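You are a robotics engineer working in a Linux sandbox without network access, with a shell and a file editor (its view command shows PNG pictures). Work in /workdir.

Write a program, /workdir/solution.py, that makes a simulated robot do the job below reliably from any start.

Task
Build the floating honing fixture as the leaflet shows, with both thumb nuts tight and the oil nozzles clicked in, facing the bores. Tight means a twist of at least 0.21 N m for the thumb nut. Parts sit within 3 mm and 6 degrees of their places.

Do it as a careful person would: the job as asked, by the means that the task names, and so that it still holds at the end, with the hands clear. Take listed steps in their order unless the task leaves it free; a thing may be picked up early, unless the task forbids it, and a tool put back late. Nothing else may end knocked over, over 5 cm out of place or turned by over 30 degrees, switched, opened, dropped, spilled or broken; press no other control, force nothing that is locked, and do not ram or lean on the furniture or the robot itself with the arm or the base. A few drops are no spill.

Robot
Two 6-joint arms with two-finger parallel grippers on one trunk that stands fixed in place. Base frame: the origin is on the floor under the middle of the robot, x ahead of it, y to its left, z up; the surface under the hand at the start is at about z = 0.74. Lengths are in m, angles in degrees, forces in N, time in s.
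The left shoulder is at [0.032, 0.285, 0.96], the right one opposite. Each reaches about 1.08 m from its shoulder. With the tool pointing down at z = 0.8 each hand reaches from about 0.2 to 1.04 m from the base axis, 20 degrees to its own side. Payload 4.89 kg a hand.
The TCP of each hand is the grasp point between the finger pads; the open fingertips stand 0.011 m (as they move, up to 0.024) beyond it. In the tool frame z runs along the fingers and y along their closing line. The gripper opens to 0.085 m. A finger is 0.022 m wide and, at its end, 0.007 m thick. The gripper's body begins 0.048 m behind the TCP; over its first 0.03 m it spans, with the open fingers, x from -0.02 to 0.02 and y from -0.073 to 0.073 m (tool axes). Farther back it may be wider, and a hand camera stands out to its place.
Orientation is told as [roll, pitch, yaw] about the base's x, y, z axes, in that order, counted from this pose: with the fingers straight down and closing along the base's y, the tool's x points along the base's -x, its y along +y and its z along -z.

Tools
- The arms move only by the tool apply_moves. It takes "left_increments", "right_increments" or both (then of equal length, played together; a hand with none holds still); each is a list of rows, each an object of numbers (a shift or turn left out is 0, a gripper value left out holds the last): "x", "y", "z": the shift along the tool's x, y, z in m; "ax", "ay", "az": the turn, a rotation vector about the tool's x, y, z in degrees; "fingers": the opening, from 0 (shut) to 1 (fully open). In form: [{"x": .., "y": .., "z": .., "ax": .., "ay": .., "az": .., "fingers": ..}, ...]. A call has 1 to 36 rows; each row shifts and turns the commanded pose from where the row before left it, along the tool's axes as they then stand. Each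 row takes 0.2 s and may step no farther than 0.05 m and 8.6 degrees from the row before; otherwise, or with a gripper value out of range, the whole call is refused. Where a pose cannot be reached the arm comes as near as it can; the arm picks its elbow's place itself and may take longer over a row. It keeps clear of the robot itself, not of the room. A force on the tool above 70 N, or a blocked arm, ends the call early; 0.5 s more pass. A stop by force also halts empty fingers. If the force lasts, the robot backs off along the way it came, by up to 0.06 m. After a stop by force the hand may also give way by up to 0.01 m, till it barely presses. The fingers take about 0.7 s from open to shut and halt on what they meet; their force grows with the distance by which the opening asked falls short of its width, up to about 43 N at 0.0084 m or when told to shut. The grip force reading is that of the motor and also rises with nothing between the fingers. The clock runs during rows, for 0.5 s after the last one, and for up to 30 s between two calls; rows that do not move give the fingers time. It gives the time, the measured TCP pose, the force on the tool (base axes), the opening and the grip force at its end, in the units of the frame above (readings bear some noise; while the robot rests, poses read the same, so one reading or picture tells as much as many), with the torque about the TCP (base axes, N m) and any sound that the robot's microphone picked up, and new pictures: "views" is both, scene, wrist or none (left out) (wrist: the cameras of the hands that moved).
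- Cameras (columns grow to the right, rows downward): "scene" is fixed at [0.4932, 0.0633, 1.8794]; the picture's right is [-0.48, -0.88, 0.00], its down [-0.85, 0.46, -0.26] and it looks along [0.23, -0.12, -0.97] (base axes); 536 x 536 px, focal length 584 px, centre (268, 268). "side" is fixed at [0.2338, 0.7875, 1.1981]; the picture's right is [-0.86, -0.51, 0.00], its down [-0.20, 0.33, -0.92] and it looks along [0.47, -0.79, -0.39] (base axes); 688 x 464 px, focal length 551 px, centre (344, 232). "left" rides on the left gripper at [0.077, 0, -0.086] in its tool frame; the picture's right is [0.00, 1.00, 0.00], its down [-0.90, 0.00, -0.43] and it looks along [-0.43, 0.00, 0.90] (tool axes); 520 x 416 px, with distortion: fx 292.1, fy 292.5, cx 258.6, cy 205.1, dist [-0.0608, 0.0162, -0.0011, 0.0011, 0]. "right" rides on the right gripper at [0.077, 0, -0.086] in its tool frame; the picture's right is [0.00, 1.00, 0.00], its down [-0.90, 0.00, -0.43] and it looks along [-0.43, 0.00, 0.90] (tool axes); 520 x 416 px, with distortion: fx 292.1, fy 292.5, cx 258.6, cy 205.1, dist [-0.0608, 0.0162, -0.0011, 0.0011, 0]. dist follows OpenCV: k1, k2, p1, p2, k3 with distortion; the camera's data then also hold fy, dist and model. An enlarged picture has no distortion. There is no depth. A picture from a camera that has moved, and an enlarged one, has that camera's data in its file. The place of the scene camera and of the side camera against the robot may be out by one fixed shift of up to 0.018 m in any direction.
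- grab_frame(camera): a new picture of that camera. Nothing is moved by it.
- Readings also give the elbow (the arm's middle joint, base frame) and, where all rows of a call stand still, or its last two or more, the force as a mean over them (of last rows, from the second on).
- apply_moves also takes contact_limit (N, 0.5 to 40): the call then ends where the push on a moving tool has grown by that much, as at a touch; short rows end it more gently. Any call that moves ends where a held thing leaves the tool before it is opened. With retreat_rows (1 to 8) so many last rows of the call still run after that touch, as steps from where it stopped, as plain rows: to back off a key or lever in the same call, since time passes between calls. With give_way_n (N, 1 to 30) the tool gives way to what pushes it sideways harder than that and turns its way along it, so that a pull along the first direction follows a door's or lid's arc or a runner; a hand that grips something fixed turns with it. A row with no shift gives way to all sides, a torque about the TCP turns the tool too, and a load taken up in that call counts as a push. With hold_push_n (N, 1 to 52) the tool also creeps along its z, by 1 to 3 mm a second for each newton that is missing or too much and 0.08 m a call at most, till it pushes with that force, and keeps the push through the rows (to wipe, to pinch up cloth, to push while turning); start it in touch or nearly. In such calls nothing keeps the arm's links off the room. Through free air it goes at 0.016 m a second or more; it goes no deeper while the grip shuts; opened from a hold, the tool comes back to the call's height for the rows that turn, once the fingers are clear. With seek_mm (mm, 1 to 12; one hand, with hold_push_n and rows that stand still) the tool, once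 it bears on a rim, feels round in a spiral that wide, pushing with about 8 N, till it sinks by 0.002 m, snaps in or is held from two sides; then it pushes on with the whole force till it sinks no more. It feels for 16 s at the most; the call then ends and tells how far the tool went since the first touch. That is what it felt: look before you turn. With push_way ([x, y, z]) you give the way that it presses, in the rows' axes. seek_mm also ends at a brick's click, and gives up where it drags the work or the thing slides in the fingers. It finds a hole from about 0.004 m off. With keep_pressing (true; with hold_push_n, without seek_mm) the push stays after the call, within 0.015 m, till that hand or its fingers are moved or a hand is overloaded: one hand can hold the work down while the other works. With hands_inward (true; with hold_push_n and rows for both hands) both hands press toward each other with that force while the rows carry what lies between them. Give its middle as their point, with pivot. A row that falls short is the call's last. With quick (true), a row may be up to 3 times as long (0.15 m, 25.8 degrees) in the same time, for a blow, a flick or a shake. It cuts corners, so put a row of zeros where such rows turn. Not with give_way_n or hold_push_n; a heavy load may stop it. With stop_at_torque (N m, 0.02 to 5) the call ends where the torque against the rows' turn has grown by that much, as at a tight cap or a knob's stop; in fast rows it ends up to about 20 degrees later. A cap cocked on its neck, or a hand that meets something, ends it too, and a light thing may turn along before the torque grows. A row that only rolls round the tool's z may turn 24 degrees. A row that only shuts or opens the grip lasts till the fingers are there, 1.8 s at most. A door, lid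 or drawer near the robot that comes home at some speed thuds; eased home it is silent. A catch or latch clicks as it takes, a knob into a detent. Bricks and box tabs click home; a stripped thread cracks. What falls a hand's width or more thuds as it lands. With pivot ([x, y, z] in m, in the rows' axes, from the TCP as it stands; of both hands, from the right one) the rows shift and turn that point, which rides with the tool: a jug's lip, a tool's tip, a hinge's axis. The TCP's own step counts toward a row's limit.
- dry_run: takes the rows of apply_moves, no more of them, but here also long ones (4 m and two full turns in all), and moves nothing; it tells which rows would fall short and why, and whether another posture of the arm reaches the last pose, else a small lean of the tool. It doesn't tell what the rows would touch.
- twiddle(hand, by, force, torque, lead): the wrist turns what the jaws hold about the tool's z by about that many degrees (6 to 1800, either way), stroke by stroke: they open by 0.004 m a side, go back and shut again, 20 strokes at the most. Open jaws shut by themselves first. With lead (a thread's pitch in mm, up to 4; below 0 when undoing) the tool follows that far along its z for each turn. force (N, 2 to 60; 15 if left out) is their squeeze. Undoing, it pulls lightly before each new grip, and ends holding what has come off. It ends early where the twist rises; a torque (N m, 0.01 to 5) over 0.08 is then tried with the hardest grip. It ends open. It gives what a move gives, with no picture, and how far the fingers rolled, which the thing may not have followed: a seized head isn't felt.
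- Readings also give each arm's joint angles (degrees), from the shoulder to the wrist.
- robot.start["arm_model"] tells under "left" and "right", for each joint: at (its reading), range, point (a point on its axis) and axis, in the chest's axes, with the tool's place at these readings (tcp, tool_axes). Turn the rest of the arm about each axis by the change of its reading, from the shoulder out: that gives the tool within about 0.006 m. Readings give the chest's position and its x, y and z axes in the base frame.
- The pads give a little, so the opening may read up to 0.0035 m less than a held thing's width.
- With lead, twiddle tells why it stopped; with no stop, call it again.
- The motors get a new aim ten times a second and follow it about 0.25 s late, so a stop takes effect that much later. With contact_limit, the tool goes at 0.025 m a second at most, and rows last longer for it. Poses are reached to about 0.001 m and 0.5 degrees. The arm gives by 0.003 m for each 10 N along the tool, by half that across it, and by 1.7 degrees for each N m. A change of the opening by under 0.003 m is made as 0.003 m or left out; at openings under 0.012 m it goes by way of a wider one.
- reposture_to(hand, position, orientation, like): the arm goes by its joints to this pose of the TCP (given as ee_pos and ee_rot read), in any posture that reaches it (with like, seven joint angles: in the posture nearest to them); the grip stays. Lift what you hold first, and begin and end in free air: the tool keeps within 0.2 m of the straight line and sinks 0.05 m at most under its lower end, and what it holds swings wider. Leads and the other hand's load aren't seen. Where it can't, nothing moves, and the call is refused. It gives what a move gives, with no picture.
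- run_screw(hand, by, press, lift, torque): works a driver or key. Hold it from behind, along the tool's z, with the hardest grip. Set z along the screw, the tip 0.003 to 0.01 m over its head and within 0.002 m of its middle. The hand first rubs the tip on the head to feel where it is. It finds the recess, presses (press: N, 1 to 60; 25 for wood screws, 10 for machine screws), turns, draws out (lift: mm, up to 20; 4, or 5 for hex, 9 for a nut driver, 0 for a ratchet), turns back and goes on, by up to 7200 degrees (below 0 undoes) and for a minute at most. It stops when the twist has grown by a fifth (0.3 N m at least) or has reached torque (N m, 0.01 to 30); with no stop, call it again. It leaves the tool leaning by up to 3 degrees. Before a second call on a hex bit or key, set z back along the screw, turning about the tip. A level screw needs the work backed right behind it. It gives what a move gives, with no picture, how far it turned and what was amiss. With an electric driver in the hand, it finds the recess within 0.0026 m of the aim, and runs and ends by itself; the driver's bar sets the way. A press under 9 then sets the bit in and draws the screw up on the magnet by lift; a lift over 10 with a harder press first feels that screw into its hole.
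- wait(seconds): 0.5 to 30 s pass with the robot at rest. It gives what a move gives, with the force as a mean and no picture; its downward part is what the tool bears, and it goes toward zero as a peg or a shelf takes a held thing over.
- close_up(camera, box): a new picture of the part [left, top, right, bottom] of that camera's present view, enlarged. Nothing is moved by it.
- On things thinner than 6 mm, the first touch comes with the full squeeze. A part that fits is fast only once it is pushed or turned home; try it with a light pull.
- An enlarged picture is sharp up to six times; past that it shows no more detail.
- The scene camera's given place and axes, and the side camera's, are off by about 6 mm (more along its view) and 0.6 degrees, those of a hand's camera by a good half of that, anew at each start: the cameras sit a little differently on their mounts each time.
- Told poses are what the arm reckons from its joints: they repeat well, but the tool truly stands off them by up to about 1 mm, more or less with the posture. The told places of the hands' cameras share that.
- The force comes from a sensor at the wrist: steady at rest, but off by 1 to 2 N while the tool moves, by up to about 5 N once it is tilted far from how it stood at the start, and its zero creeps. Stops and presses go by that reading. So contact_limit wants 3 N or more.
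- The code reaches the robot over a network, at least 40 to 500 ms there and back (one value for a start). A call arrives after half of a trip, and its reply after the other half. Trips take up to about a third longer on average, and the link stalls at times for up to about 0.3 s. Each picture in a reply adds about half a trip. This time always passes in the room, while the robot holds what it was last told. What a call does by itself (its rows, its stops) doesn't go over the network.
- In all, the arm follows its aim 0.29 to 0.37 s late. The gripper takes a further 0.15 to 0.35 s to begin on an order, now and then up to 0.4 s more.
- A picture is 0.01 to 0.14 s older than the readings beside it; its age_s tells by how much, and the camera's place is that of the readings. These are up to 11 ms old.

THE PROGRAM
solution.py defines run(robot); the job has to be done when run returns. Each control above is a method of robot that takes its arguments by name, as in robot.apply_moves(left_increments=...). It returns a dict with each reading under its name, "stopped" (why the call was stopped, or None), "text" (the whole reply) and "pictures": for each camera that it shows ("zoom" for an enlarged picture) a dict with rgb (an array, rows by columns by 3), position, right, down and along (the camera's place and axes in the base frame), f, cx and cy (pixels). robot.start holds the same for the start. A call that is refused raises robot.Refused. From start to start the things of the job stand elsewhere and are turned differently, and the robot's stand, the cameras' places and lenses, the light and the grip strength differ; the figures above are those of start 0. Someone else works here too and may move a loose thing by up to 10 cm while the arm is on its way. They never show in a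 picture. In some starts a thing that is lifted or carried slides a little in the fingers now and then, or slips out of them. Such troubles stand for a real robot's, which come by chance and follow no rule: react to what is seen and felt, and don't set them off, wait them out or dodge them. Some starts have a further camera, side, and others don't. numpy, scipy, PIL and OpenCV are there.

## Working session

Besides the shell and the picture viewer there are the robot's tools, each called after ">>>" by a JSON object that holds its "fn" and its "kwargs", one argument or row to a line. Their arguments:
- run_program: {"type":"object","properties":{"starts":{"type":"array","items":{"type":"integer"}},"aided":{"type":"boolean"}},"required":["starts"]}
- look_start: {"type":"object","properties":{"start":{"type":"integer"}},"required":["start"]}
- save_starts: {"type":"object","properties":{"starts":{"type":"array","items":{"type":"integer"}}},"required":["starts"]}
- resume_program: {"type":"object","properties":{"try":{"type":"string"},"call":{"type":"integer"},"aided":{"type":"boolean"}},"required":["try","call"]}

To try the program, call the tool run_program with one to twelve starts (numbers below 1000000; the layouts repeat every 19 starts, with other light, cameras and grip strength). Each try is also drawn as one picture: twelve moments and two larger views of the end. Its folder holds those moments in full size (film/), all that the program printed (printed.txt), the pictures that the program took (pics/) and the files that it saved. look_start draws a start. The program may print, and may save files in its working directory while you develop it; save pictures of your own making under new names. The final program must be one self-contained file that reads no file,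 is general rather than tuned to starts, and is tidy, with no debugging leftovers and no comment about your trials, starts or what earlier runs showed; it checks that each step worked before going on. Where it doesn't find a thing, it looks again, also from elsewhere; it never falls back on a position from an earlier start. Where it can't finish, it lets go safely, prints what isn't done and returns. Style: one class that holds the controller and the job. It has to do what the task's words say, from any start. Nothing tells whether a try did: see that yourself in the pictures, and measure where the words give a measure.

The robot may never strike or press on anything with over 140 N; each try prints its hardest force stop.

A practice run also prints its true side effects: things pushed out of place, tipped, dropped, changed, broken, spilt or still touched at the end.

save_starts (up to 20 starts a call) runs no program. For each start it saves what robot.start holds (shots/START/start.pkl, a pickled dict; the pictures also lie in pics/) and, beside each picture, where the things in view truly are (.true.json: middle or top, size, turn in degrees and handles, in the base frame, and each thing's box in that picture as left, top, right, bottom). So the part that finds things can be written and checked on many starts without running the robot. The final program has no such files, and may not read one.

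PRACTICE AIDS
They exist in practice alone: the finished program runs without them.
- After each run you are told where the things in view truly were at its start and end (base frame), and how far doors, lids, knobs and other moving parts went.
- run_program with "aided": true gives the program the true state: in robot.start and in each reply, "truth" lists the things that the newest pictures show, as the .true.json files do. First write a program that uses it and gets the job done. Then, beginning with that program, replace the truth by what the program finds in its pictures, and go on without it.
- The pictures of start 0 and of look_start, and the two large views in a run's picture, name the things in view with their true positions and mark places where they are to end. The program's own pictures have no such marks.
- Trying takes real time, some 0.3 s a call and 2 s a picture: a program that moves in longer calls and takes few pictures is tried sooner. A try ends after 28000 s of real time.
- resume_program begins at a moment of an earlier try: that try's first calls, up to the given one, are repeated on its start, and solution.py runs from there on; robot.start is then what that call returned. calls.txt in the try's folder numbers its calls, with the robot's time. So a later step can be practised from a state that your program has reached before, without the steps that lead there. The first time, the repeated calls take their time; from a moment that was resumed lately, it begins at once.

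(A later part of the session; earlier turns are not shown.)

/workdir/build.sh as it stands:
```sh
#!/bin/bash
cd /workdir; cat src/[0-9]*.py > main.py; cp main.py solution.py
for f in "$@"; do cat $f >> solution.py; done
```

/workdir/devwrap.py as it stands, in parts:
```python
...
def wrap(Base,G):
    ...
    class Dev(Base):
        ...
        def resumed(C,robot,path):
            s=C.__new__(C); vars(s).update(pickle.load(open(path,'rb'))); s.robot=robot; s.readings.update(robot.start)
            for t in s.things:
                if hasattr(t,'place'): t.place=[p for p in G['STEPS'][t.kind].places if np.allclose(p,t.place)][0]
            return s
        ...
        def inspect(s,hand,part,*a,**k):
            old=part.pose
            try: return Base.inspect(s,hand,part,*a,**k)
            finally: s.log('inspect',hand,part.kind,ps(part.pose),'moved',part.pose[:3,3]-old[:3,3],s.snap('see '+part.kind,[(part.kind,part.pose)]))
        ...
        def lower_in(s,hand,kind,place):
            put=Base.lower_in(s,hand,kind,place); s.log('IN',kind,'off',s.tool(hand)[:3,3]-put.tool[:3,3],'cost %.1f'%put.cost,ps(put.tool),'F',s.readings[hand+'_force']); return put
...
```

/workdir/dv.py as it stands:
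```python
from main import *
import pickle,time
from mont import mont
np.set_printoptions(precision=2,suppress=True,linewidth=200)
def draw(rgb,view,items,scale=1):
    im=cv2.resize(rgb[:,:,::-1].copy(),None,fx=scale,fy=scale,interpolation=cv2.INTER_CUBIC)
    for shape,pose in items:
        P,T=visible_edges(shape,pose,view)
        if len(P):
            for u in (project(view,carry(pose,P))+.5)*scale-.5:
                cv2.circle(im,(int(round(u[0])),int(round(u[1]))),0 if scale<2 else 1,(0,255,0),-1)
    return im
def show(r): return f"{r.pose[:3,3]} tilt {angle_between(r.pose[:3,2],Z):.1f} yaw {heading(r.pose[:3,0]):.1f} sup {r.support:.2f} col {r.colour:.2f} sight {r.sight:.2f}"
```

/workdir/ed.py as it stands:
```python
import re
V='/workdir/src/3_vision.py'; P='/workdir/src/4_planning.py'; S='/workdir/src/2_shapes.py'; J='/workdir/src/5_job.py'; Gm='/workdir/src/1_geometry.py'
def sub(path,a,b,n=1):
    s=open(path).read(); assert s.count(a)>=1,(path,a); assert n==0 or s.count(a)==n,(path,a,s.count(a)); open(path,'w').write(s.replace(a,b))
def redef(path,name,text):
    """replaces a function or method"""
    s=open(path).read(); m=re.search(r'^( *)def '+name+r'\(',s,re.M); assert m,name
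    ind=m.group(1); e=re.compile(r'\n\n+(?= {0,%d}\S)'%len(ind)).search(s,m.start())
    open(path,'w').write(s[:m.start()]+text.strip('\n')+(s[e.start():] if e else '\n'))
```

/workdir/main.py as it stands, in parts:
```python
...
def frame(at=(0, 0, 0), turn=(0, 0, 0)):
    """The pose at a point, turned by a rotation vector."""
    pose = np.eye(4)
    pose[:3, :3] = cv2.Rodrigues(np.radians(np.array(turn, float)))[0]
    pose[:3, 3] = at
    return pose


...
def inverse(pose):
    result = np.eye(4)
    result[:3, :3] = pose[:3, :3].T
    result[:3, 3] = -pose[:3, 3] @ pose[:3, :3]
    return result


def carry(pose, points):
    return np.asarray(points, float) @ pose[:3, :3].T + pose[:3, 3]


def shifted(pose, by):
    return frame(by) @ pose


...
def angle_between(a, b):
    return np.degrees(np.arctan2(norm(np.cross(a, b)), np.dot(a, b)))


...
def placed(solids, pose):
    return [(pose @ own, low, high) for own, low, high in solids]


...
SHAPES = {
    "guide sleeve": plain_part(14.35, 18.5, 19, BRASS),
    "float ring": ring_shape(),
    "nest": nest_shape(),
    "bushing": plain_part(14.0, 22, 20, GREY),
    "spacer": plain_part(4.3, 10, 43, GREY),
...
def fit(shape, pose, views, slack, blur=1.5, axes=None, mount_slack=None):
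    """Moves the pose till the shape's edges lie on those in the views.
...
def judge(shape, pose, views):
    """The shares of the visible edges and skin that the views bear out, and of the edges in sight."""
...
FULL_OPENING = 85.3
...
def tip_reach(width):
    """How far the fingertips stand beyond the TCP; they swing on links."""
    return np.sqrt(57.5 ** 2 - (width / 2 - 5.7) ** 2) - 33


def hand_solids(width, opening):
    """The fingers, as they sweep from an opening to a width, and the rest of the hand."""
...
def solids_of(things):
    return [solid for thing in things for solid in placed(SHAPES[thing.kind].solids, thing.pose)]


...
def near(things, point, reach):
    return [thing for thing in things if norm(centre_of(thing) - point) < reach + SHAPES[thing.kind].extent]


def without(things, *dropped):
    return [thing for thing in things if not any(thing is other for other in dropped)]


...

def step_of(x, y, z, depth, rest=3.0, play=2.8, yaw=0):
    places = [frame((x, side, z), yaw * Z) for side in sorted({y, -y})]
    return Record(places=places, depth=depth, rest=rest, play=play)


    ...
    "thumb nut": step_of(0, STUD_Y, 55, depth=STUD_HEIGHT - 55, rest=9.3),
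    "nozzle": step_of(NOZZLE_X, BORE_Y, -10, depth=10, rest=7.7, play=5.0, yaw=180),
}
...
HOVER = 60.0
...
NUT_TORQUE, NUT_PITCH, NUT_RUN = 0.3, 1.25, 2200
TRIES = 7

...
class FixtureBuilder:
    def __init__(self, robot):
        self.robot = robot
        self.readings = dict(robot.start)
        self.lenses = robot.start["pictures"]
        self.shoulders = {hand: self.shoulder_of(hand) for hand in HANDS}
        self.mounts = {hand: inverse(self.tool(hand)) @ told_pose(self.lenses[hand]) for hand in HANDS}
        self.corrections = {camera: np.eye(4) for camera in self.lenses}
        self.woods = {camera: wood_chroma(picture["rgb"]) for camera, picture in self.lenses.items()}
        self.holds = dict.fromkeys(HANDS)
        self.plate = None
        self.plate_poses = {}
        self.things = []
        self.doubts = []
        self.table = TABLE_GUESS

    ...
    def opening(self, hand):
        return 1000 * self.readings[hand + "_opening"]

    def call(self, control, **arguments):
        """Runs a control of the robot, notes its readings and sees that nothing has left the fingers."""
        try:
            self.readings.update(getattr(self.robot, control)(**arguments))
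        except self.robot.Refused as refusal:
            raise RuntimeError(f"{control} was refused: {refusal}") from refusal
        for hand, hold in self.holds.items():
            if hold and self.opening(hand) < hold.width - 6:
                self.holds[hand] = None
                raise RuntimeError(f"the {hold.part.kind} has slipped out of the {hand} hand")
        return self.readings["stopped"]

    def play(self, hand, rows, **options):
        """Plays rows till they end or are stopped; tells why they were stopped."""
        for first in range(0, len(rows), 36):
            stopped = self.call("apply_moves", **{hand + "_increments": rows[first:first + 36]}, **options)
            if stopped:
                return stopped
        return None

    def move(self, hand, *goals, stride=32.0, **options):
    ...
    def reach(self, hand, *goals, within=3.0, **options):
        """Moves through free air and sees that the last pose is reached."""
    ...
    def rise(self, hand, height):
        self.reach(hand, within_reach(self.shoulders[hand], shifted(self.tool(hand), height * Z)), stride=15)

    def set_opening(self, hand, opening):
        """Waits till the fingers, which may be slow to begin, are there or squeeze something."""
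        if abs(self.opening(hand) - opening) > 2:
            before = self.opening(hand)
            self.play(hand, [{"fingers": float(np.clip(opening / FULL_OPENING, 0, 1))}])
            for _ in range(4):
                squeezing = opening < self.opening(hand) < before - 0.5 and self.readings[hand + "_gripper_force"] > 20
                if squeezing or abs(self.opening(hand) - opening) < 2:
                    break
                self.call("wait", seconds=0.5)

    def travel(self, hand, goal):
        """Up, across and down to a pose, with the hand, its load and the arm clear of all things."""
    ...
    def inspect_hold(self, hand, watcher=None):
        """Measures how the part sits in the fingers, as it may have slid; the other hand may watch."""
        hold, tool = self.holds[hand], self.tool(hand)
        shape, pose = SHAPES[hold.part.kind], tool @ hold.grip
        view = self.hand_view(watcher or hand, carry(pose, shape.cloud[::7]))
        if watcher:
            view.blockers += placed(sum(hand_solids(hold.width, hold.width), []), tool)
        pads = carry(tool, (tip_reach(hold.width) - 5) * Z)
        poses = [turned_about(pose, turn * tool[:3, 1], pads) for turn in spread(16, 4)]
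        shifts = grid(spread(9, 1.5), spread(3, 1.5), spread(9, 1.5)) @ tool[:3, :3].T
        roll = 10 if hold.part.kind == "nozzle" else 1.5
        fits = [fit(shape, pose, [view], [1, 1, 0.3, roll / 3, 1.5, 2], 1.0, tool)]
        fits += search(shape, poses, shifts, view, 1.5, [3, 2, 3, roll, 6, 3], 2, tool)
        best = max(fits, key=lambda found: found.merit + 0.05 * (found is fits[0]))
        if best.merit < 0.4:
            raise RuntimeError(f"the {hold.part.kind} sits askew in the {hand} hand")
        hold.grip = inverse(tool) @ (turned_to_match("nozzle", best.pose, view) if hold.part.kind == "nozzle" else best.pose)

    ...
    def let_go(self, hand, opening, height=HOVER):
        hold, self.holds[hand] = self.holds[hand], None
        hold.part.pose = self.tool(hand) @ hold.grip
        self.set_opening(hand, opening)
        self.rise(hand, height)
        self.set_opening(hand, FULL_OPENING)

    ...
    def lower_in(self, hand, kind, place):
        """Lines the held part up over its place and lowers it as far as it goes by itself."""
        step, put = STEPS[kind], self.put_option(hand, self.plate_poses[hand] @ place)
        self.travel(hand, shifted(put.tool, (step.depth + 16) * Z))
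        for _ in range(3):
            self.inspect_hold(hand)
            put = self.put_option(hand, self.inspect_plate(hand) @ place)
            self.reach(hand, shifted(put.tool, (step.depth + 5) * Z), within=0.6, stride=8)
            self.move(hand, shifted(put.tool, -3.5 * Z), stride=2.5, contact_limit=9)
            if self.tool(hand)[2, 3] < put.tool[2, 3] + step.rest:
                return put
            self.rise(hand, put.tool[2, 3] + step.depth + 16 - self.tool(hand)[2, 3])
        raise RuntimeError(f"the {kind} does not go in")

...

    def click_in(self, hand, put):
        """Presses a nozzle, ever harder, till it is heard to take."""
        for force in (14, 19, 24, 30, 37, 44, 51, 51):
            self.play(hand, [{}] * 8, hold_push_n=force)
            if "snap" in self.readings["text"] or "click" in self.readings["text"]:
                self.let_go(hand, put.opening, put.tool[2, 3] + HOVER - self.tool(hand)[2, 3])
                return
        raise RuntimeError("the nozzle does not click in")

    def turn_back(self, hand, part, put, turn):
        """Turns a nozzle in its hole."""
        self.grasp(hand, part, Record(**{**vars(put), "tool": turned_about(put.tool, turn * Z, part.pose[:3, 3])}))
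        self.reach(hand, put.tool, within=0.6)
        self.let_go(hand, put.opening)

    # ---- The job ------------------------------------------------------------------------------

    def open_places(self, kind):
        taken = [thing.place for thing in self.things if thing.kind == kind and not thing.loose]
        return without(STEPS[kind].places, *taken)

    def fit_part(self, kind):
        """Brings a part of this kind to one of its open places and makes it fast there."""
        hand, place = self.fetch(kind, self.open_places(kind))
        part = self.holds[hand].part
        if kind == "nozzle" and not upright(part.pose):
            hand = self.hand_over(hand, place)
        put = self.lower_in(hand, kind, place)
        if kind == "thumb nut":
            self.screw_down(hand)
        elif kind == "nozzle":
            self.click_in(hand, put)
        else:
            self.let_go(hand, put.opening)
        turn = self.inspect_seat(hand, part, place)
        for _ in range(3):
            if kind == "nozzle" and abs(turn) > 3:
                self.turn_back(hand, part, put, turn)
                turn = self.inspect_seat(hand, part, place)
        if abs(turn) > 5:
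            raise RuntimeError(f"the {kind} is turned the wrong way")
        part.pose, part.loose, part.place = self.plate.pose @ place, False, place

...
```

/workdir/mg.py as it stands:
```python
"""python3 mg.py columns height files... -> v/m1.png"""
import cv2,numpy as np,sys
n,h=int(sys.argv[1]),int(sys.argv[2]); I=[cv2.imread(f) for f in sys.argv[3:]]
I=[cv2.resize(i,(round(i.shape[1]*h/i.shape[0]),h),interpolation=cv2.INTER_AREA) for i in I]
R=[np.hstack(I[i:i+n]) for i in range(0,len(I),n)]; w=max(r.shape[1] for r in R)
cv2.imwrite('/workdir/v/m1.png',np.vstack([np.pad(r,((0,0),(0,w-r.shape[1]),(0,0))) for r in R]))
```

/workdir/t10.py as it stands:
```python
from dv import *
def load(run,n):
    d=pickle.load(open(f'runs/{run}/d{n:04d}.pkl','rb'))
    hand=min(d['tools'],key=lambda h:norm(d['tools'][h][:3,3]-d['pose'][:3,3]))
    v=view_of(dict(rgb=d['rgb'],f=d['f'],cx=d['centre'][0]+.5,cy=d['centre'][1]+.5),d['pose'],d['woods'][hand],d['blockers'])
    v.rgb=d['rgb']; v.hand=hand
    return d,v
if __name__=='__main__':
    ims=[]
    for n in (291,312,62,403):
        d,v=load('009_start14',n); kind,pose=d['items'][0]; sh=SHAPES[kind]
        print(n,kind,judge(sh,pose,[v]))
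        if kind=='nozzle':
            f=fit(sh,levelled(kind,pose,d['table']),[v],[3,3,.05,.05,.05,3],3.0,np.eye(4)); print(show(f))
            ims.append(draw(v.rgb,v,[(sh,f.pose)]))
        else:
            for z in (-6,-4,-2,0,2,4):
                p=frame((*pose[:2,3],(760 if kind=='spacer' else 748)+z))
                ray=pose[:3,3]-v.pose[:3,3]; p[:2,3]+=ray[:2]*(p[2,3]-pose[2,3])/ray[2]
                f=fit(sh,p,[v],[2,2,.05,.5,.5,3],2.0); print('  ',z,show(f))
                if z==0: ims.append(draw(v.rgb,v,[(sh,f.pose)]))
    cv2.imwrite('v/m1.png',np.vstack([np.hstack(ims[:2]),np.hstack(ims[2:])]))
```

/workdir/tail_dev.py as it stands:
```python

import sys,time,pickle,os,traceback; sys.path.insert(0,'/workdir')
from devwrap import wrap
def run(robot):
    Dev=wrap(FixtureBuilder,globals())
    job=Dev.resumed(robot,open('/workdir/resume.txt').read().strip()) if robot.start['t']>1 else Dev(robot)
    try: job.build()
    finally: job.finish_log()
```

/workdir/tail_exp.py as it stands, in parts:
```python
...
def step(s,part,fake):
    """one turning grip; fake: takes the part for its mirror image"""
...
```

```bash
cd /workdir && grep -B2 -A1 "~ wait" runs/012_start43/log.txt | cut -c1-200; cp -r src src_v2; cat > e1.py <<'EOF'
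from ed import *
redef(J,'set_opening','''
    def set_opening(self, hand, opening):
        if abs(self.opening(hand) - opening) > 2:
            self.play(hand, [{"fingers": float(np.clip(opening / FULL_OPENING, 0, 1))}])
''')
sub(J,'''            raise RuntimeError(f"{control} was refused: {refusal}") from refusal
''','''            raise RuntimeError(f"{control} was refused: {refusal}") from refusal
        self.clicked |= "snap" in self.readings["text"] or "click" in self.readings["text"]
''')
sub(J,'''        self.plate = None
''','''        self.clicked = False
        self.plate = None
''')
sub(J,'''        if watcher:
            view.blockers += placed(sum(hand_solids(hold.width, hold.width), []), tool)
''','''        view.blockers += solids_of(near(without(self.things, hold.part), carry(pose, shape.middle), 80))
        if watcher:
            view.blockers += placed(sum(hand_solids(hold.width, hold.width), []), tool)
''')
redef(J,'click_in','''
    def click_in(self, hand, put):
        """Pushes a nozzle into its hole till it is heard to take. Where that needs more than the grip
        can hold, the shut fingers press on its head."""
        part = self.holds[hand].part
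        self.move(hand, shifted(put.tool, -7 * Z), stride=1.5, contact_limit=GRIP_PUSH)
        self.move(hand, shifted(self.tool(hand), 3 * Z))
        self.let_go(hand, put.opening, put.tool[2, 3] + HOVER - self.tool(hand)[2, 3])
        if not self.clicked:
            self.inspect(hand, part)
            tool = put.tool.copy()
            tool[:3, 3] = carry(part.pose, 92 * Z) - tip_reach(0) * tool[:3, 2]
            self.set_opening(hand, 0)
            self.reach(hand, shifted(tool, 10 * Z), within=0.6, stride=10)
            self.move(hand, shifted(tool, -5 * Z), stride=1.5, contact_limit=4)
            for force in (15, 25, 35, 44, 52):
                if not self.clicked:
                    self.play(hand, [{}] * 6, hold_push_n=force, push_way=list(-tool[2, :3]))
            self.rise(hand, 40)
            self.set_opening(hand, FULL_OPENING)
        if not self.clicked:
            raise RuntimeError("the nozzle does not click in")
''')
sub(J,'TRIES = 7','GRIP_PUSH = 10\nTRIES = 7')
sub(J,'''        put = self.lower_in(hand, kind, place)
''','''        self.clicked = False
        put = self.lower_in(hand, kind, place)
''')
sub(J,'''        self.travel(hand, shifted(put.tool, (step.depth + 16) * Z))
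''','''        self.travel(hand, shifted(put.tool, step.hover * Z))
''')
sub(J,'put.tool[2, 3] + step.depth + 16 - self','put.tool[2, 3] + step.hover - self')
sub(P,'''def step_of(x, y, z, depth, rest=3.0, play=2.8, yaw=0):''','''def step_of(x, y, z, depth, rest=3.0, play=2.8, yaw=0, gap=16):''')
sub(P,'depth=depth, rest=rest, play=play)','depth=depth, rest=rest, play=play, hover=depth + gap)')
sub(P,'play=5.0, yaw=180)','play=5.0, yaw=180, gap=40)')
EOF
python3 e1.py
python3 - <<'EOF'
import re
s=open('/workdir/devwrap.py').read()
s=s.replace("s=C.__new__(C); vars(s).update(pickle.load(open(path,'rb')));","s=C.__new__(C); vars(s).update(dict(clicked=False,bare=[],sore=[])); vars(s).update(pickle.load(open(path,'rb')));")
open('/workdir/devwrap.py','w').write(s)
EOF
echo /workdir/runs/014_start63/ck432.pkl > resume.txt; ./build.sh tail_dev.py
```

```text
[308 526s] GRASP left spacer (0, 30, 0, 0) cost 0.1 open 34.0
[312 532s] closed 19.9 of 20.0 F [-0.5, 1.3, -0.3] 39.7
[316 540s]   ~ wait {'seconds': 2} [0.3585, -0.5489, 1.0008] F [0.2, 0.3, 0.5] T [-0.03, 0.02, -0.02] op 0.0851 
[328 548s] survey [('bridge', 933, 390, 766, 1.0), ('nozzle', 822, -380, 750, 0.0), ('nozzle', 640, 132, 748, 0.1), ('thumb nut', 876, -71, 750, 1.0), ('thumb nut', 831, -320, 750, 1.0), ('spacer', 81
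--
[332 564s] GRASP right thumb nut (0, 7, 0, 0) cost 1.3 open 45.6
[336 570s] closed 31.9 of 31.6 F [-0.1, 0.1, 0.5] 39.8
[342 581s]   ~ wait {'seconds': 2} [0.6912, 0.0203, 0.8108] F [-1.2, -0.2, 1.6] T [-0.03, 0.01, -0.01] op 0.0851 
[354 590s] survey [('bridge', 933, 390, 766, 1.0), ('nozzle', 822, -380, 750, 0.0), ('nozzle', 640, 132, 748, 0.1), ('thumb nut', 831, -320, 750, 1.0), ('spacer', 812, -237, 762, 1.0), ('thumb nut', 7
```

>>> {"fn": "resume_program", "kwargs": {
  "try": "014_start63",
  "call": 432,
  "aided": true
}}

```text
start 63: the program ran to its end; ended at 1627 s after 244 calls; force stops 0; side effects: none; picture: runs/015_start63/film.png
truly, at the start (base frame, m): bronze guide sleeve middle [0.765, -0.047, 0.749], turned 53.0 degrees; brass float ring middle [0.691, 0.13, 0.748], turned 177.0 degrees; black nest middle [0.861, 0.37, 0.749], turned 169.0 degrees; raw bushing middle [0.649, -0.259, 0.75], turned -36.0 degrees; spacer sleeve middle [0.971, 0.097, 0.761], turned 105.0 degrees; bronze guide sleeve middle [0.967, -0.062, 0.749], turned -167.0 degrees; brass float ring middle [0.826, 0.251, 0.748], turned -112.0 degrees; black nest middle [0.883, 0.479, 0.749], turned 17.0 degrees; raw bushing middle [0.746, -0.259, 0.75], turned 115.0 degrees; spacer sleeve middle [0.96, -0.426, 0.761], turned 59.0 degrees; blue clamp bridge middle [0.778, 0.212, 0.762], turned -148.0 degrees; thumb nut middle [0.852, -0.253, 0.75], turned -126.0 degrees; oil nozzle middle [0.929, -0.139, 0.745], turned 79.0 degrees; thumb nut middle [0.672, -0.125, 0.75], turned 117.0 degrees; oil nozzle middle [0.862, -0.354, 0.745], turned 0.0 degrees
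truly, at the end (base frame, m): bronze guide sleeve middle [0.86, 0.088, 0.757], turned 23.0 degrees; brass float ring middle [0.86, 0.087, 0.768], turned -90.0 degrees; black nest middle [0.86, 0.013, 0.781], turned 180.0 degrees; raw bushing middle [0.86, 0.087, 0.792], turned -36.0 degrees; spacer sleeve middle [0.86, 0.142, 0.781], turned 78.0 degrees; bronze guide sleeve middle [0.86, 0.013, 0.757], turned 147.0 degrees; brass float ring middle [0.86, 0.013, 0.768], turned -90.0 degrees; black nest middle [0.86, 0.088, 0.781], turned 0.0 degrees; raw bushing middle [0.86, 0.013, 0.792], turned 40.0 degrees; spacer sleeve middle [0.86, -0.042, 0.781], turned 29.0 degrees; blue clamp bridge middle [0.861, 0.05, 0.809], turned -90.0 degrees; thumb nut middle [0.86, -0.042, 0.825], turned -130.0 degrees; oil nozzle middle [0.972, 0.052, 0.745], turned 113.0 degrees; thumb nut middle [0.86, 0.142, 0.825], turned 109.0 degrees; oil nozzle middle [0.899, 0.087, 0.796], turned -90.0 degrees
Mishap: the nozzle is not where it was seen.
Mishap: the nozzle has slipped out of the right hand.
Mishap: the nozzle has slipped out of the left hand.
Mishap: the nozzle cannot be put in as it is held.
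Mishap: the nozzle is not where it was seen.
Mishap: no nozzle can be gripped.
Mishap: no nozzle can be gripped.
Not fitted: 1 x nozzle
```

```bash
cd /workdir; cut -c1-260 runs/015_start63/log.txt; ls runs/015_start63/d*.jpg
```

```text
[432 1167s] CHECKPOINT 432
[435 1174s] inspect right nozzle [ 854.1 -308.3  745.9] tilt89.1 yaw-4.5 moved [-0.1  0.8  0.2] sup=0.84 col=0.99 sig=0.92 mer=0.83
[435 1174s] GRASP right nozzle ('stem', 0, 38, 0, 0) cost 0.2 open 28
[439 1184s] closed 13.6 of 14.0 F [-0.2, 0.5, -0.4] 32.2
[441 1186s] hold nozzle shift [-0.2  0.2  1.3] [-1.9 -1.1 -0.4] sup=0.86 col=0.97 sig=0.82 mer=0.85
[445 1200s] hold nozzle shift [ 2.5  1.1 -2.1] [2.5 1.  0.1] sup=0.82 col=0.98 sig=0.74 mer=0.81
[449 1209s] closed 16.1 of 16.0 F [0.0, 1.2, 2.3] 31.6
[456 1224s] hold nozzle shift [-0.5 -0.2  0.2] [-0.2 -0.1  0.3] sup=0.85 col=0.98 sig=0.86 mer=0.84
[457 1224s] plate [ 0.1 -0.1 -0. ][-0.  0. -0.] sup=0.93 col=0.99 sig=0.36 mer=0.92
[461 1232s] IN nozzle off [ 0.1 -0.3  4.4] cost 0.7 [906.7  87.6 844.1] tilt9.8 yaw-179.4 F [1.8, -0.7, 0.7]
[467 1241s] inspect left nozzle [916.4  87.5 753.7] tilt4.6 yaw-179.8 moved [ 6.4 -0.   0.7] sup=0.79 col=0.98 sig=0.80 mer=0.78
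[471 1251s]   ~ apply_moves {'hold_push_n': 15, 'push_way': [np.float64(0.17046980027641145), np.float64(0.00033590829957253144), np.float64(0.9853628440119582)]} [0.906, 0.0867, 0.8692] F [-0.3, -0.2, 14.4] T [0.1, 0.05, -0.03] op 0.0 
[472 1253s]   ~ apply_moves {'hold_push_n': 25, 'push_way': [np.float64(0.17046980027641145), np.float64(0.00033590829957253144), np.float64(0.9853628440119582)]} [0.9055, 0.0869, 0.8652] F [-0.7, 0.2, 25.5] T [0.05, 0.27, -0.02] op 0.0 heard: snap
[476 1258s] SEAT left nozzle [-3.3 -0.2 -1.2] tilt1.0 yaw0.5 sup=0.84 col=0.98 sig=0.78 mer=0.83
[476 1258s] CHECKPOINT 476
[481 1274s] inspect right nozzle [ 881.4 -138.   745.9] tilt89.1 yaw74.3 moved [0.6 0.5 0. ] sup=0.78 col=0.99 sig=0.92 mer=0.78
[481 1274s] GRASP right nozzle ('stem', 0, 38, 0, 0) cost 1.4 open 28
[485 1283s] closed 13.6 of 14.0 F [0.0, 0.5, -0.1] 32.3
[487 1285s] hold nozzle shift [-0.4 -0.7  0.5] [-0.4 -0.7 -0.6] sup=0.86 col=0.98 sig=0.79 mer=0.84
[491 1296s] hold nozzle shift [ 2.2  1.7 -2.2] [1.5 2.4 0.3] sup=0.83 col=0.97 sig=0.75 mer=0.82
[495 1305s] closed 16.1 of 16.0 F [0.8, 0.1, 2.8] 32.1
[502 1320s] hold nozzle shift [-1.8 -0.1  5.4] [ 0.3 -3.4  0.8] sup=0.71 col=0.90 sig=0.87 mer=0.66
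[503 1320s] plate [ 0.1  0.1 -0. ][-0. -0.  0.] sup=0.95 col=0.98 sig=0.13 mer=0.94
[507 1328s] IN nozzle off [ 0.1 -0.   5. ] cost 1.1 [907.8  13.5 848.9] tilt16.6 yaw-179.1 F [1.1, 0.2, 1.4]
[513 1337s] inspect left nozzle [908.4  13.5 756.5] tilt0.3 yaw-179.6 moved [0. 0. 0.] sup=0.20 col=0.00 sig=0.78 mer=0.06
[513 1337s] !!! the nozzle is not where it was seen
[525 1347s] survey [('nozzle', 974, 21, 757, -0.2)]
[525 1347s] CHECKPOINT 525
[527 1361s] inspect right nozzle [925.4  17.2 745.9] tilt89.1 yaw81.1 moved [ -1.2   1.5 -16.2] sup=0.67 col=0.90 sig=0.87 mer=0.62
[527 1361s] GRASP right nozzle ('stem', 20, 46, 180, -10) cost 27.0 open 28
[531 1371s] closed 13.9 of 14.0 F [-0.7, 0.8, 1.8] 31.7
[539 1390s] ASIDE nozzle [683.1  59.4 745.9] tilt89.1 yaw20.8
[541 1392s] inspect right nozzle [667.5  54.  745.9] tilt89.1 yaw19.9 moved [-15.6  -5.4   0. ] sup=0.72 col=0.90 sig=0.94 mer=0.67
[541 1392s] GRASP right nozzle ('stem', 0, 38, 180, 0) cost 0.7 open 28
[545 1402s] closed 13.6 of 14.0 F [-0.2, 0.5, -0.4] 31.2
[547 1404s] hold nozzle shift [ 0.1  0.3 -0.1] [ 1.1 -0.4 -0.3] sup=0.68 col=0.89 sig=0.94 mer=0.63
[548 1408s]   ~ apply_moves {} [0.658, 0.0018, 0.8203] F [-0.3, 0.3, -0.9] T [0.0, -0.06, -0.03] op 0.0 stopped in row 13 (right hand): the held thing left the tool; the commanded pose is now the measured one
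[548 1408s] !!! the nozzle has slipped out of the right hand
[560 1417s] survey [('nozzle', 649, 10, 746, 0.0)]
[560 1417s] CHECKPOINT 560
[562 1430s] inspect left nozzle [690.8  33.4 745.9] tilt89.1 yaw133.0 moved [ 0.5  0.8 -0.2] sup=0.69 col=0.99 sig=0.96 mer=0.69
[562 1430s] GRASP left nozzle ('stem', 0, 38, 180, 0) cost 0.1 open 28
[566 1439s] closed 13.6 of 14.0 F [0.9, -1.3, 0.2] 31.7
[568 1440s] hold nozzle shift [-0.1 -0.4 -0.4] [ 1.8 -0.2  0.4] sup=0.67 col=0.99 sig=0.94 mer=0.67
[569 1443s]   ~ apply_moves {} [0.6417, 0.017, 0.8313] F [0.5, -1.0, 0.9] T [0.18, 0.05, -0.1] op 0.0 heard: thud | stopped in row 7 (left hand): the held thing left the tool; the commanded pose is now the measured one
[569 1443s] !!! the nozzle has slipped out of the left hand
[581 1453s] survey [('nozzle', 637, 34, 746, 0.0)]
[581 1453s] CHECKPOINT 581
[583 1465s] inspect left nozzle [678.2  58.4 745.9] tilt89.1 yaw134.8 moved [0.5 0.5 0.2] sup=0.70 col=0.99 sig=0.96 mer=0.70
[583 1465s] GRASP left nozzle ('stem', 0, 38, 180, 0) cost 0.1 open 28
[587 1474s] closed 13.6 of 14.0 F [0.7, -0.5, 0.6] 31.6
[589 1476s] hold nozzle shift [ 0.2  1.1 -0.3] [ 1.9 -0.1 -0.2] sup=0.67 col=0.99 sig=0.94 mer=0.67
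[592 1484s] hold nozzle shift [ 0.8 -1.2  0.5] [-1.2  0.1  0.2] sup=0.89 col=0.93 sig=0.77 mer=0.85
[596 1493s] closed 16.1 of 16.0 F [-1.5, 0.6, 0.8] 31.7
[603 1508s] hold nozzle shift [-18.7  -1.5  13.6] [  0.4 -14.2  -1.4] sup=0.64 col=0.93 sig=0.80 mer=0.61
[604 1508s] plate [ 0.4 -0.1  0. ][-0. -0.  0.] sup=0.90 col=0.93 sig=0.14 mer=0.86
[604 1508s] !!! the nozzle cannot be put in as it is held
[612 1528s] ASIDE nozzle [749.7  -6.9 745.9] tilt89.1 yaw-138.2
[623 1535s] survey [('nozzle', 678, 6, 747, 0.0)]
[623 1535s] CHECKPOINT 623
[625 1548s] inspect right nozzle [714.5 -24.8 745.9] tilt89.1 yaw-146.1 moved [ 1.2  0.8 -1.9] sup=0.84 col=0.99 sig=0.92 mer=0.83
[625 1548s] GRASP right nozzle ('stem', 0, 38, 0, 0) cost 0.4 open 28
[629 1557s] closed 13.6 of 14.0 F [0.3, 0.9, -0.3] 32.0
[631 1558s] hold nozzle shift [-0.4 -0.3  1.7] [-3.1 -1.2 -0.4] sup=0.87 col=0.98 sig=0.82 mer=0.86
[635 1568s] hold nozzle shift [ 1.4  0.8 -2.7] [4.1 1.2 0.1] sup=0.88 col=0.99 sig=0.75 mer=0.87
[639 1577s] closed 16.1 of 16.0 F [-0.1, 0.2, 2.4] 32.0
[646 1592s] hold nozzle shift [-2.7  0.8  7.8] [ 0.2 -3.   1.1] sup=0.68 col=0.92 sig=0.87 mer=0.64
[647 1592s] plate [ 0.2  0.3 -0. ][ 0. -0. -0.] sup=0.96 col=0.98 sig=0.13 mer=0.95
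[649 1598s] IN nozzle off [-0.3 -0.2  3.4] cost 0.9 [905.7  13.2 851.3] tilt17.2 yaw-178.9 F [1.6, -0.6, 1.1]
[655 1607s] inspect left nozzle [908.4  13.2 754.8] tilt0.2 yaw179.7 moved [0. 0. 0.] sup=0.16 col=0.00 sig=0.77 mer=0.05
[655 1607s] !!! the nozzle is not where it was seen
[667 1617s] survey [('nozzle', 972, 52, 745, 0.0)]
[667 1617s] CHECKPOINT 667
[667 1617s] !!! no nozzle can be gripped
[676 1617s] survey [('nozzle', 972, 52, 745, 0.0)]
[676 1617s] CHECKPOINT 676
[676 1617s] !!! no nozzle can be gripped
[676 1617s] cpu 38
runs/015_start63/d0435_see_nozzle.jpg
runs/015_start63/d0441_hold_nozzle.jpg
runs/015_start63/d0445_hold_nozzle.jpg
runs/015_start63/d0456_hold_nozzle.jpg
runs/015_start63/d0457_plate.jpg
runs/015_start63/d0467_see_nozzle.jpg
runs/015_start63/d0476_seat_nozzle.jpg
runs/015_start63/d0481_see_nozzle.jpg
runs/015_start63/d0487_hold_nozzle.jpg
runs/015_start63/d0491_hold_nozzle.jpg
runs/015_start63/d0502_hold_nozzle.jpg
runs/015_start63/d0503_plate.jpg
runs/015_start63/d0513_see_nozzle.jpg
runs/015_start63/d0527_see_nozzle.jpg
runs/015_start63/d0541_see_nozzle.jpg
runs/015_start63/d0547_hold_nozzle.jpg
runs/015_start63/d0562_see_nozzle.jpg
runs/015_start63/d0568_hold_nozzle.jpg
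runs/015_start63/d0583_see_nozzle.jpg
runs/015_start63/d0589_hold_nozzle.jpg
runs/015_start63/d0592_hold_nozzle.jpg
runs/015_start63/d0603_hold_nozzle.jpg
runs/015_start63/d0604_plate.jpg
runs/015_start63/d0625_see_nozzle.jpg
runs/015_start63/d0631_hold_nozzle.jpg
runs/015_start63/d0635_hold_nozzle.jpg
runs/015_start63/d0646_hold_nozzle.jpg
runs/015_start63/d0647_plate.jpg
runs/015_start63/d0655_see_nozzle.jpg
```

```bash
cd /workdir && r=runs/015_start63; python3 mg.py 4 330 $r/d0456*.jpg $r/d0467*.jpg $r/d0502*.jpg $r/d0513*.jpg $r/d0603*.jpg $r/d0646*.jpg $r/d0655*.jpg $r/d0527*.jpg
```

```text
(no output)
```

View /workdir/v/m1.png

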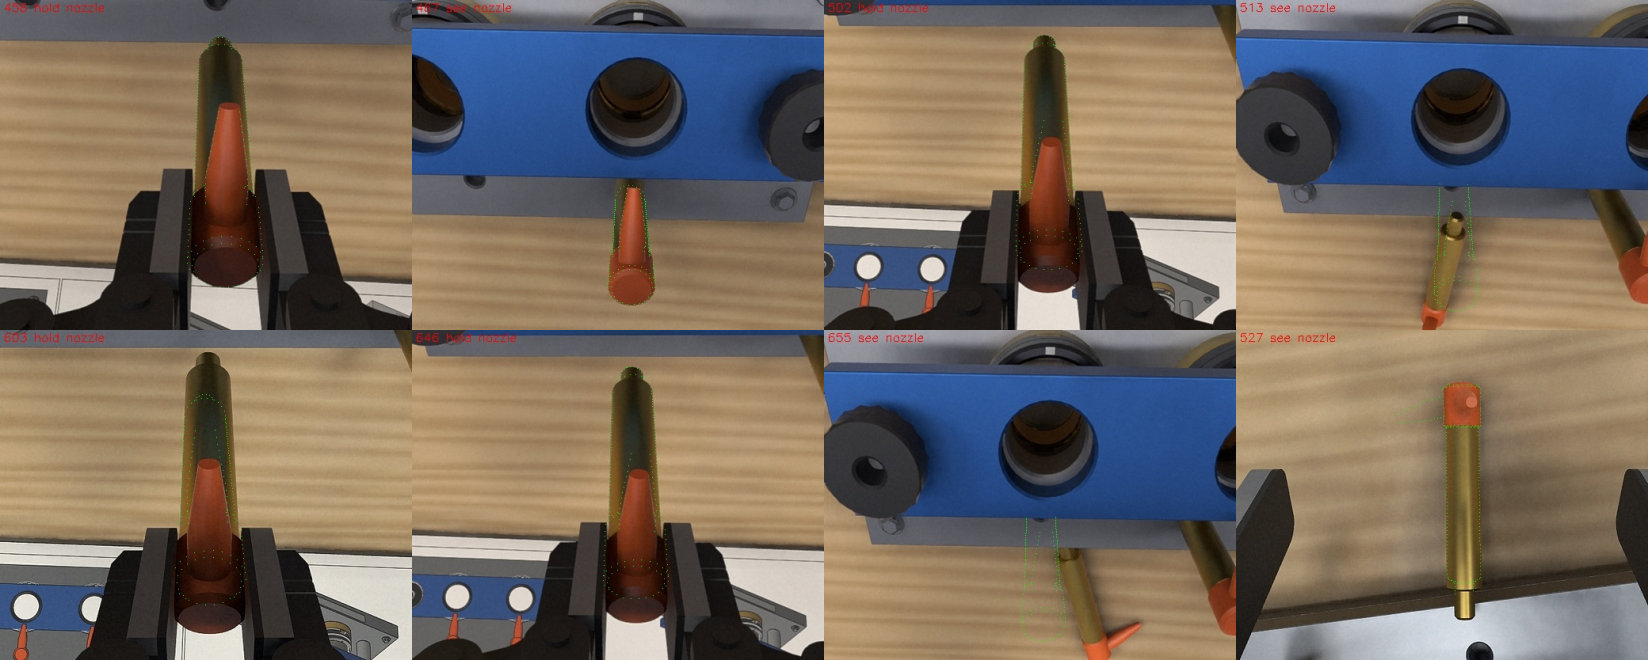

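```bash
cd /workdir && ./build.sh && cat > t20.py <<'EOF'
from t10 import *
import re,glob
def cases(kind='nozzle',runs='runs/01[045]*'):
    for r in sorted(glob.glob(runs)):
        L=open(r+'/log.txt').read().split('\n')
        for i,l in enumerate(L):
            m=re.match(r'\[(\d+) \d+s\] hold '+kind+r' shift \[(.*?)\] \[(.*?)\]',l)
            if m:
                own=' plate ' in L[i+1]
                yield r[5:],int(m[1]),np.array(m[2].split(),float),np.array(m[3].split(),float),own
def prior(d,v,sh,rot):
    tool=d['tools'][v.hand]; new=inverse(tool)@d['items'][0][1]
    old=frame(turn=-rot)@new; old[:3,3]=new[:3,3]-sh
    return tool,old
if __name__=='__main__':
    ims=[]; S=SHAPES['nozzle']
    for run,n,sh,rot,own in cases():
        if not own: continue
        d,v=load(run,n); tool,old=prior(d,v,sh,rot)
        f=fit(S,tool@old,[v],[1,1,.3,3,1.5,2],1.0,tool); g=fit(S,tool@old,[v],[3,2,3,10,6,3],2.0,tool)
        print(run,n,'tilt %.0f'%angle_between(old[:3,2],-Z),'prior %.2f'%judge(S,tool@old,[v])['merit'],'tight %.2f %.2f'%(f.support,f.colour),'loose %.2f %.2f'%(g.support,g.colour),(inverse(tool)@g.pose)[:3,3]-old[:3,3],'was',sh)
        if (run[:3],n) in (('015',502),('015',603),('015',646),('014',394)):
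            ims.append(np.vstack([draw(v.rgb,v,[(S,p)],2)[:,260:780] for p in (tool@old,)]))
    cv2.imwrite('v/m1.png',np.hstack(ims))
EOF
python3 t20.py
```

```text
010_start43 476 tilt 1 prior 0.43 tight 0.87 0.98 loose 0.87 0.98 [-1.08  0.19  0.6 ] was [-0.9  0.2  0.1]
010_start43 513 tilt 0 prior 0.38 tight 0.90 0.98 loose 0.90 0.98 [0.06 0.7  0.21] was [0.1 0.7 0.1]
014_start58 394 tilt 10 prior 0.41 tight 0.75 0.48 loose 0.80 0.42 [1.01 0.27 1.81] was [-1.3  0.2  9.8]
014_start58 450 tilt 0 prior 0.41 tight 0.81 0.98 loose 0.78 0.98 [-4.08 -0.24 -0.05] was [-1.6 -0.3  0.4]
014_start58 485 tilt 10 prior 0.27 tight 0.84 0.55 loose 0.82 0.53 [ 0.14 -0.27  0.43] was [-1.9 -0.1  7. ]
014_start58 539 tilt 0 prior 0.42 tight 0.81 0.98 loose 0.78 0.98 [-4.29 -0.34 -3.01] was [-0.6 -0.4  0.6]
014_start60 411 tilt 0 prior 0.39 tight 0.84 0.98 loose 0.78 0.98 [-3.73  0.56 -0.74] was [-0.4  0.6  0.4]
014_start60 448 tilt 0 prior 0.36 tight 0.85 0.98 loose 0.81 0.98 [-3.31  0.78 -0.76] was [-0.8  0.8  0.3]
014_start63 456 tilt 10 prior 0.69 tight 0.88 0.93 loose 0.87 0.95 [-0.74  0.12  0.5 ] was [-0.6  0.1  0.1]
014_start63 492 tilt 20 prior 0.38 tight 0.75 0.33 loose 0.79 0.28 [-0.49  0.05 -0.96] was [-10.2  -0.3   6.8]
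014_start63 548 tilt 20 prior 0.26 tight 0.81 0.33 loose 0.86 0.33 [-0.63 -0.62  1.77] was [-9.9 -1.3 12.4]
014_start63 625 tilt 20 prior 0.31 tight 0.85 0.32 loose 0.83 0.38 [-2.8  -0.92  1.75] was [-8.5 -1.3  9.9]
014_start63 680 tilt 20 prior 0.26 tight 0.85 0.30 loose 0.84 0.30 [-1.34 -0.48  0.83] was [-8.1 -0.7  5.9]
014_start63 723 tilt 20 prior 0.33 tight 0.81 0.37 loose 0.81 0.40 [-2.04  0.55  0.45] was [-10.1   0.5   7.1]
014_start63 791 tilt 20 prior 0.32 tight 0.85 0.32 loose 0.83 0.37 [-2.82  0.04  1.67] was [-8.3 -0.5  9.9]
014_start68 413 tilt 0 prior 0.40 tight 0.82 0.98 loose 0.82 0.98 [-1.05 -0.3   0.23] was [-1.  -0.3  0.1]
014_start68 509 tilt 0 prior 0.49 tight 0.77 0.98 loose 0.85 0.98 [-1.95 -1.59  1.41] was [-2.1 -1.6  0.2]
015_start63 456 tilt 10 prior 0.45 tight 0.86 0.98 loose 0.86 0.98 [-0.73 -0.15  0.9 ] was [-0.5 -0.2  0.2]
015_start63 502 tilt 20 prior 0.42 tight 0.82 0.30 loose 0.83 0.30 [-0.34 -0.02 -0.08] was [-1.8 -0.1  5.4]
015_start63 603 tilt 20 prior 0.31 tight 0.88 0.33 loose 0.88 0.32 [ 0.03 -0.28  1.55] was [-18.7  -1.5  13.6]
015_start63 646 tilt 20 prior 0.19 tight 0.82 0.35 loose 0.82 0.33 [-0.93  0.78  0.96] was [-2.7  0.8  7.8]
```

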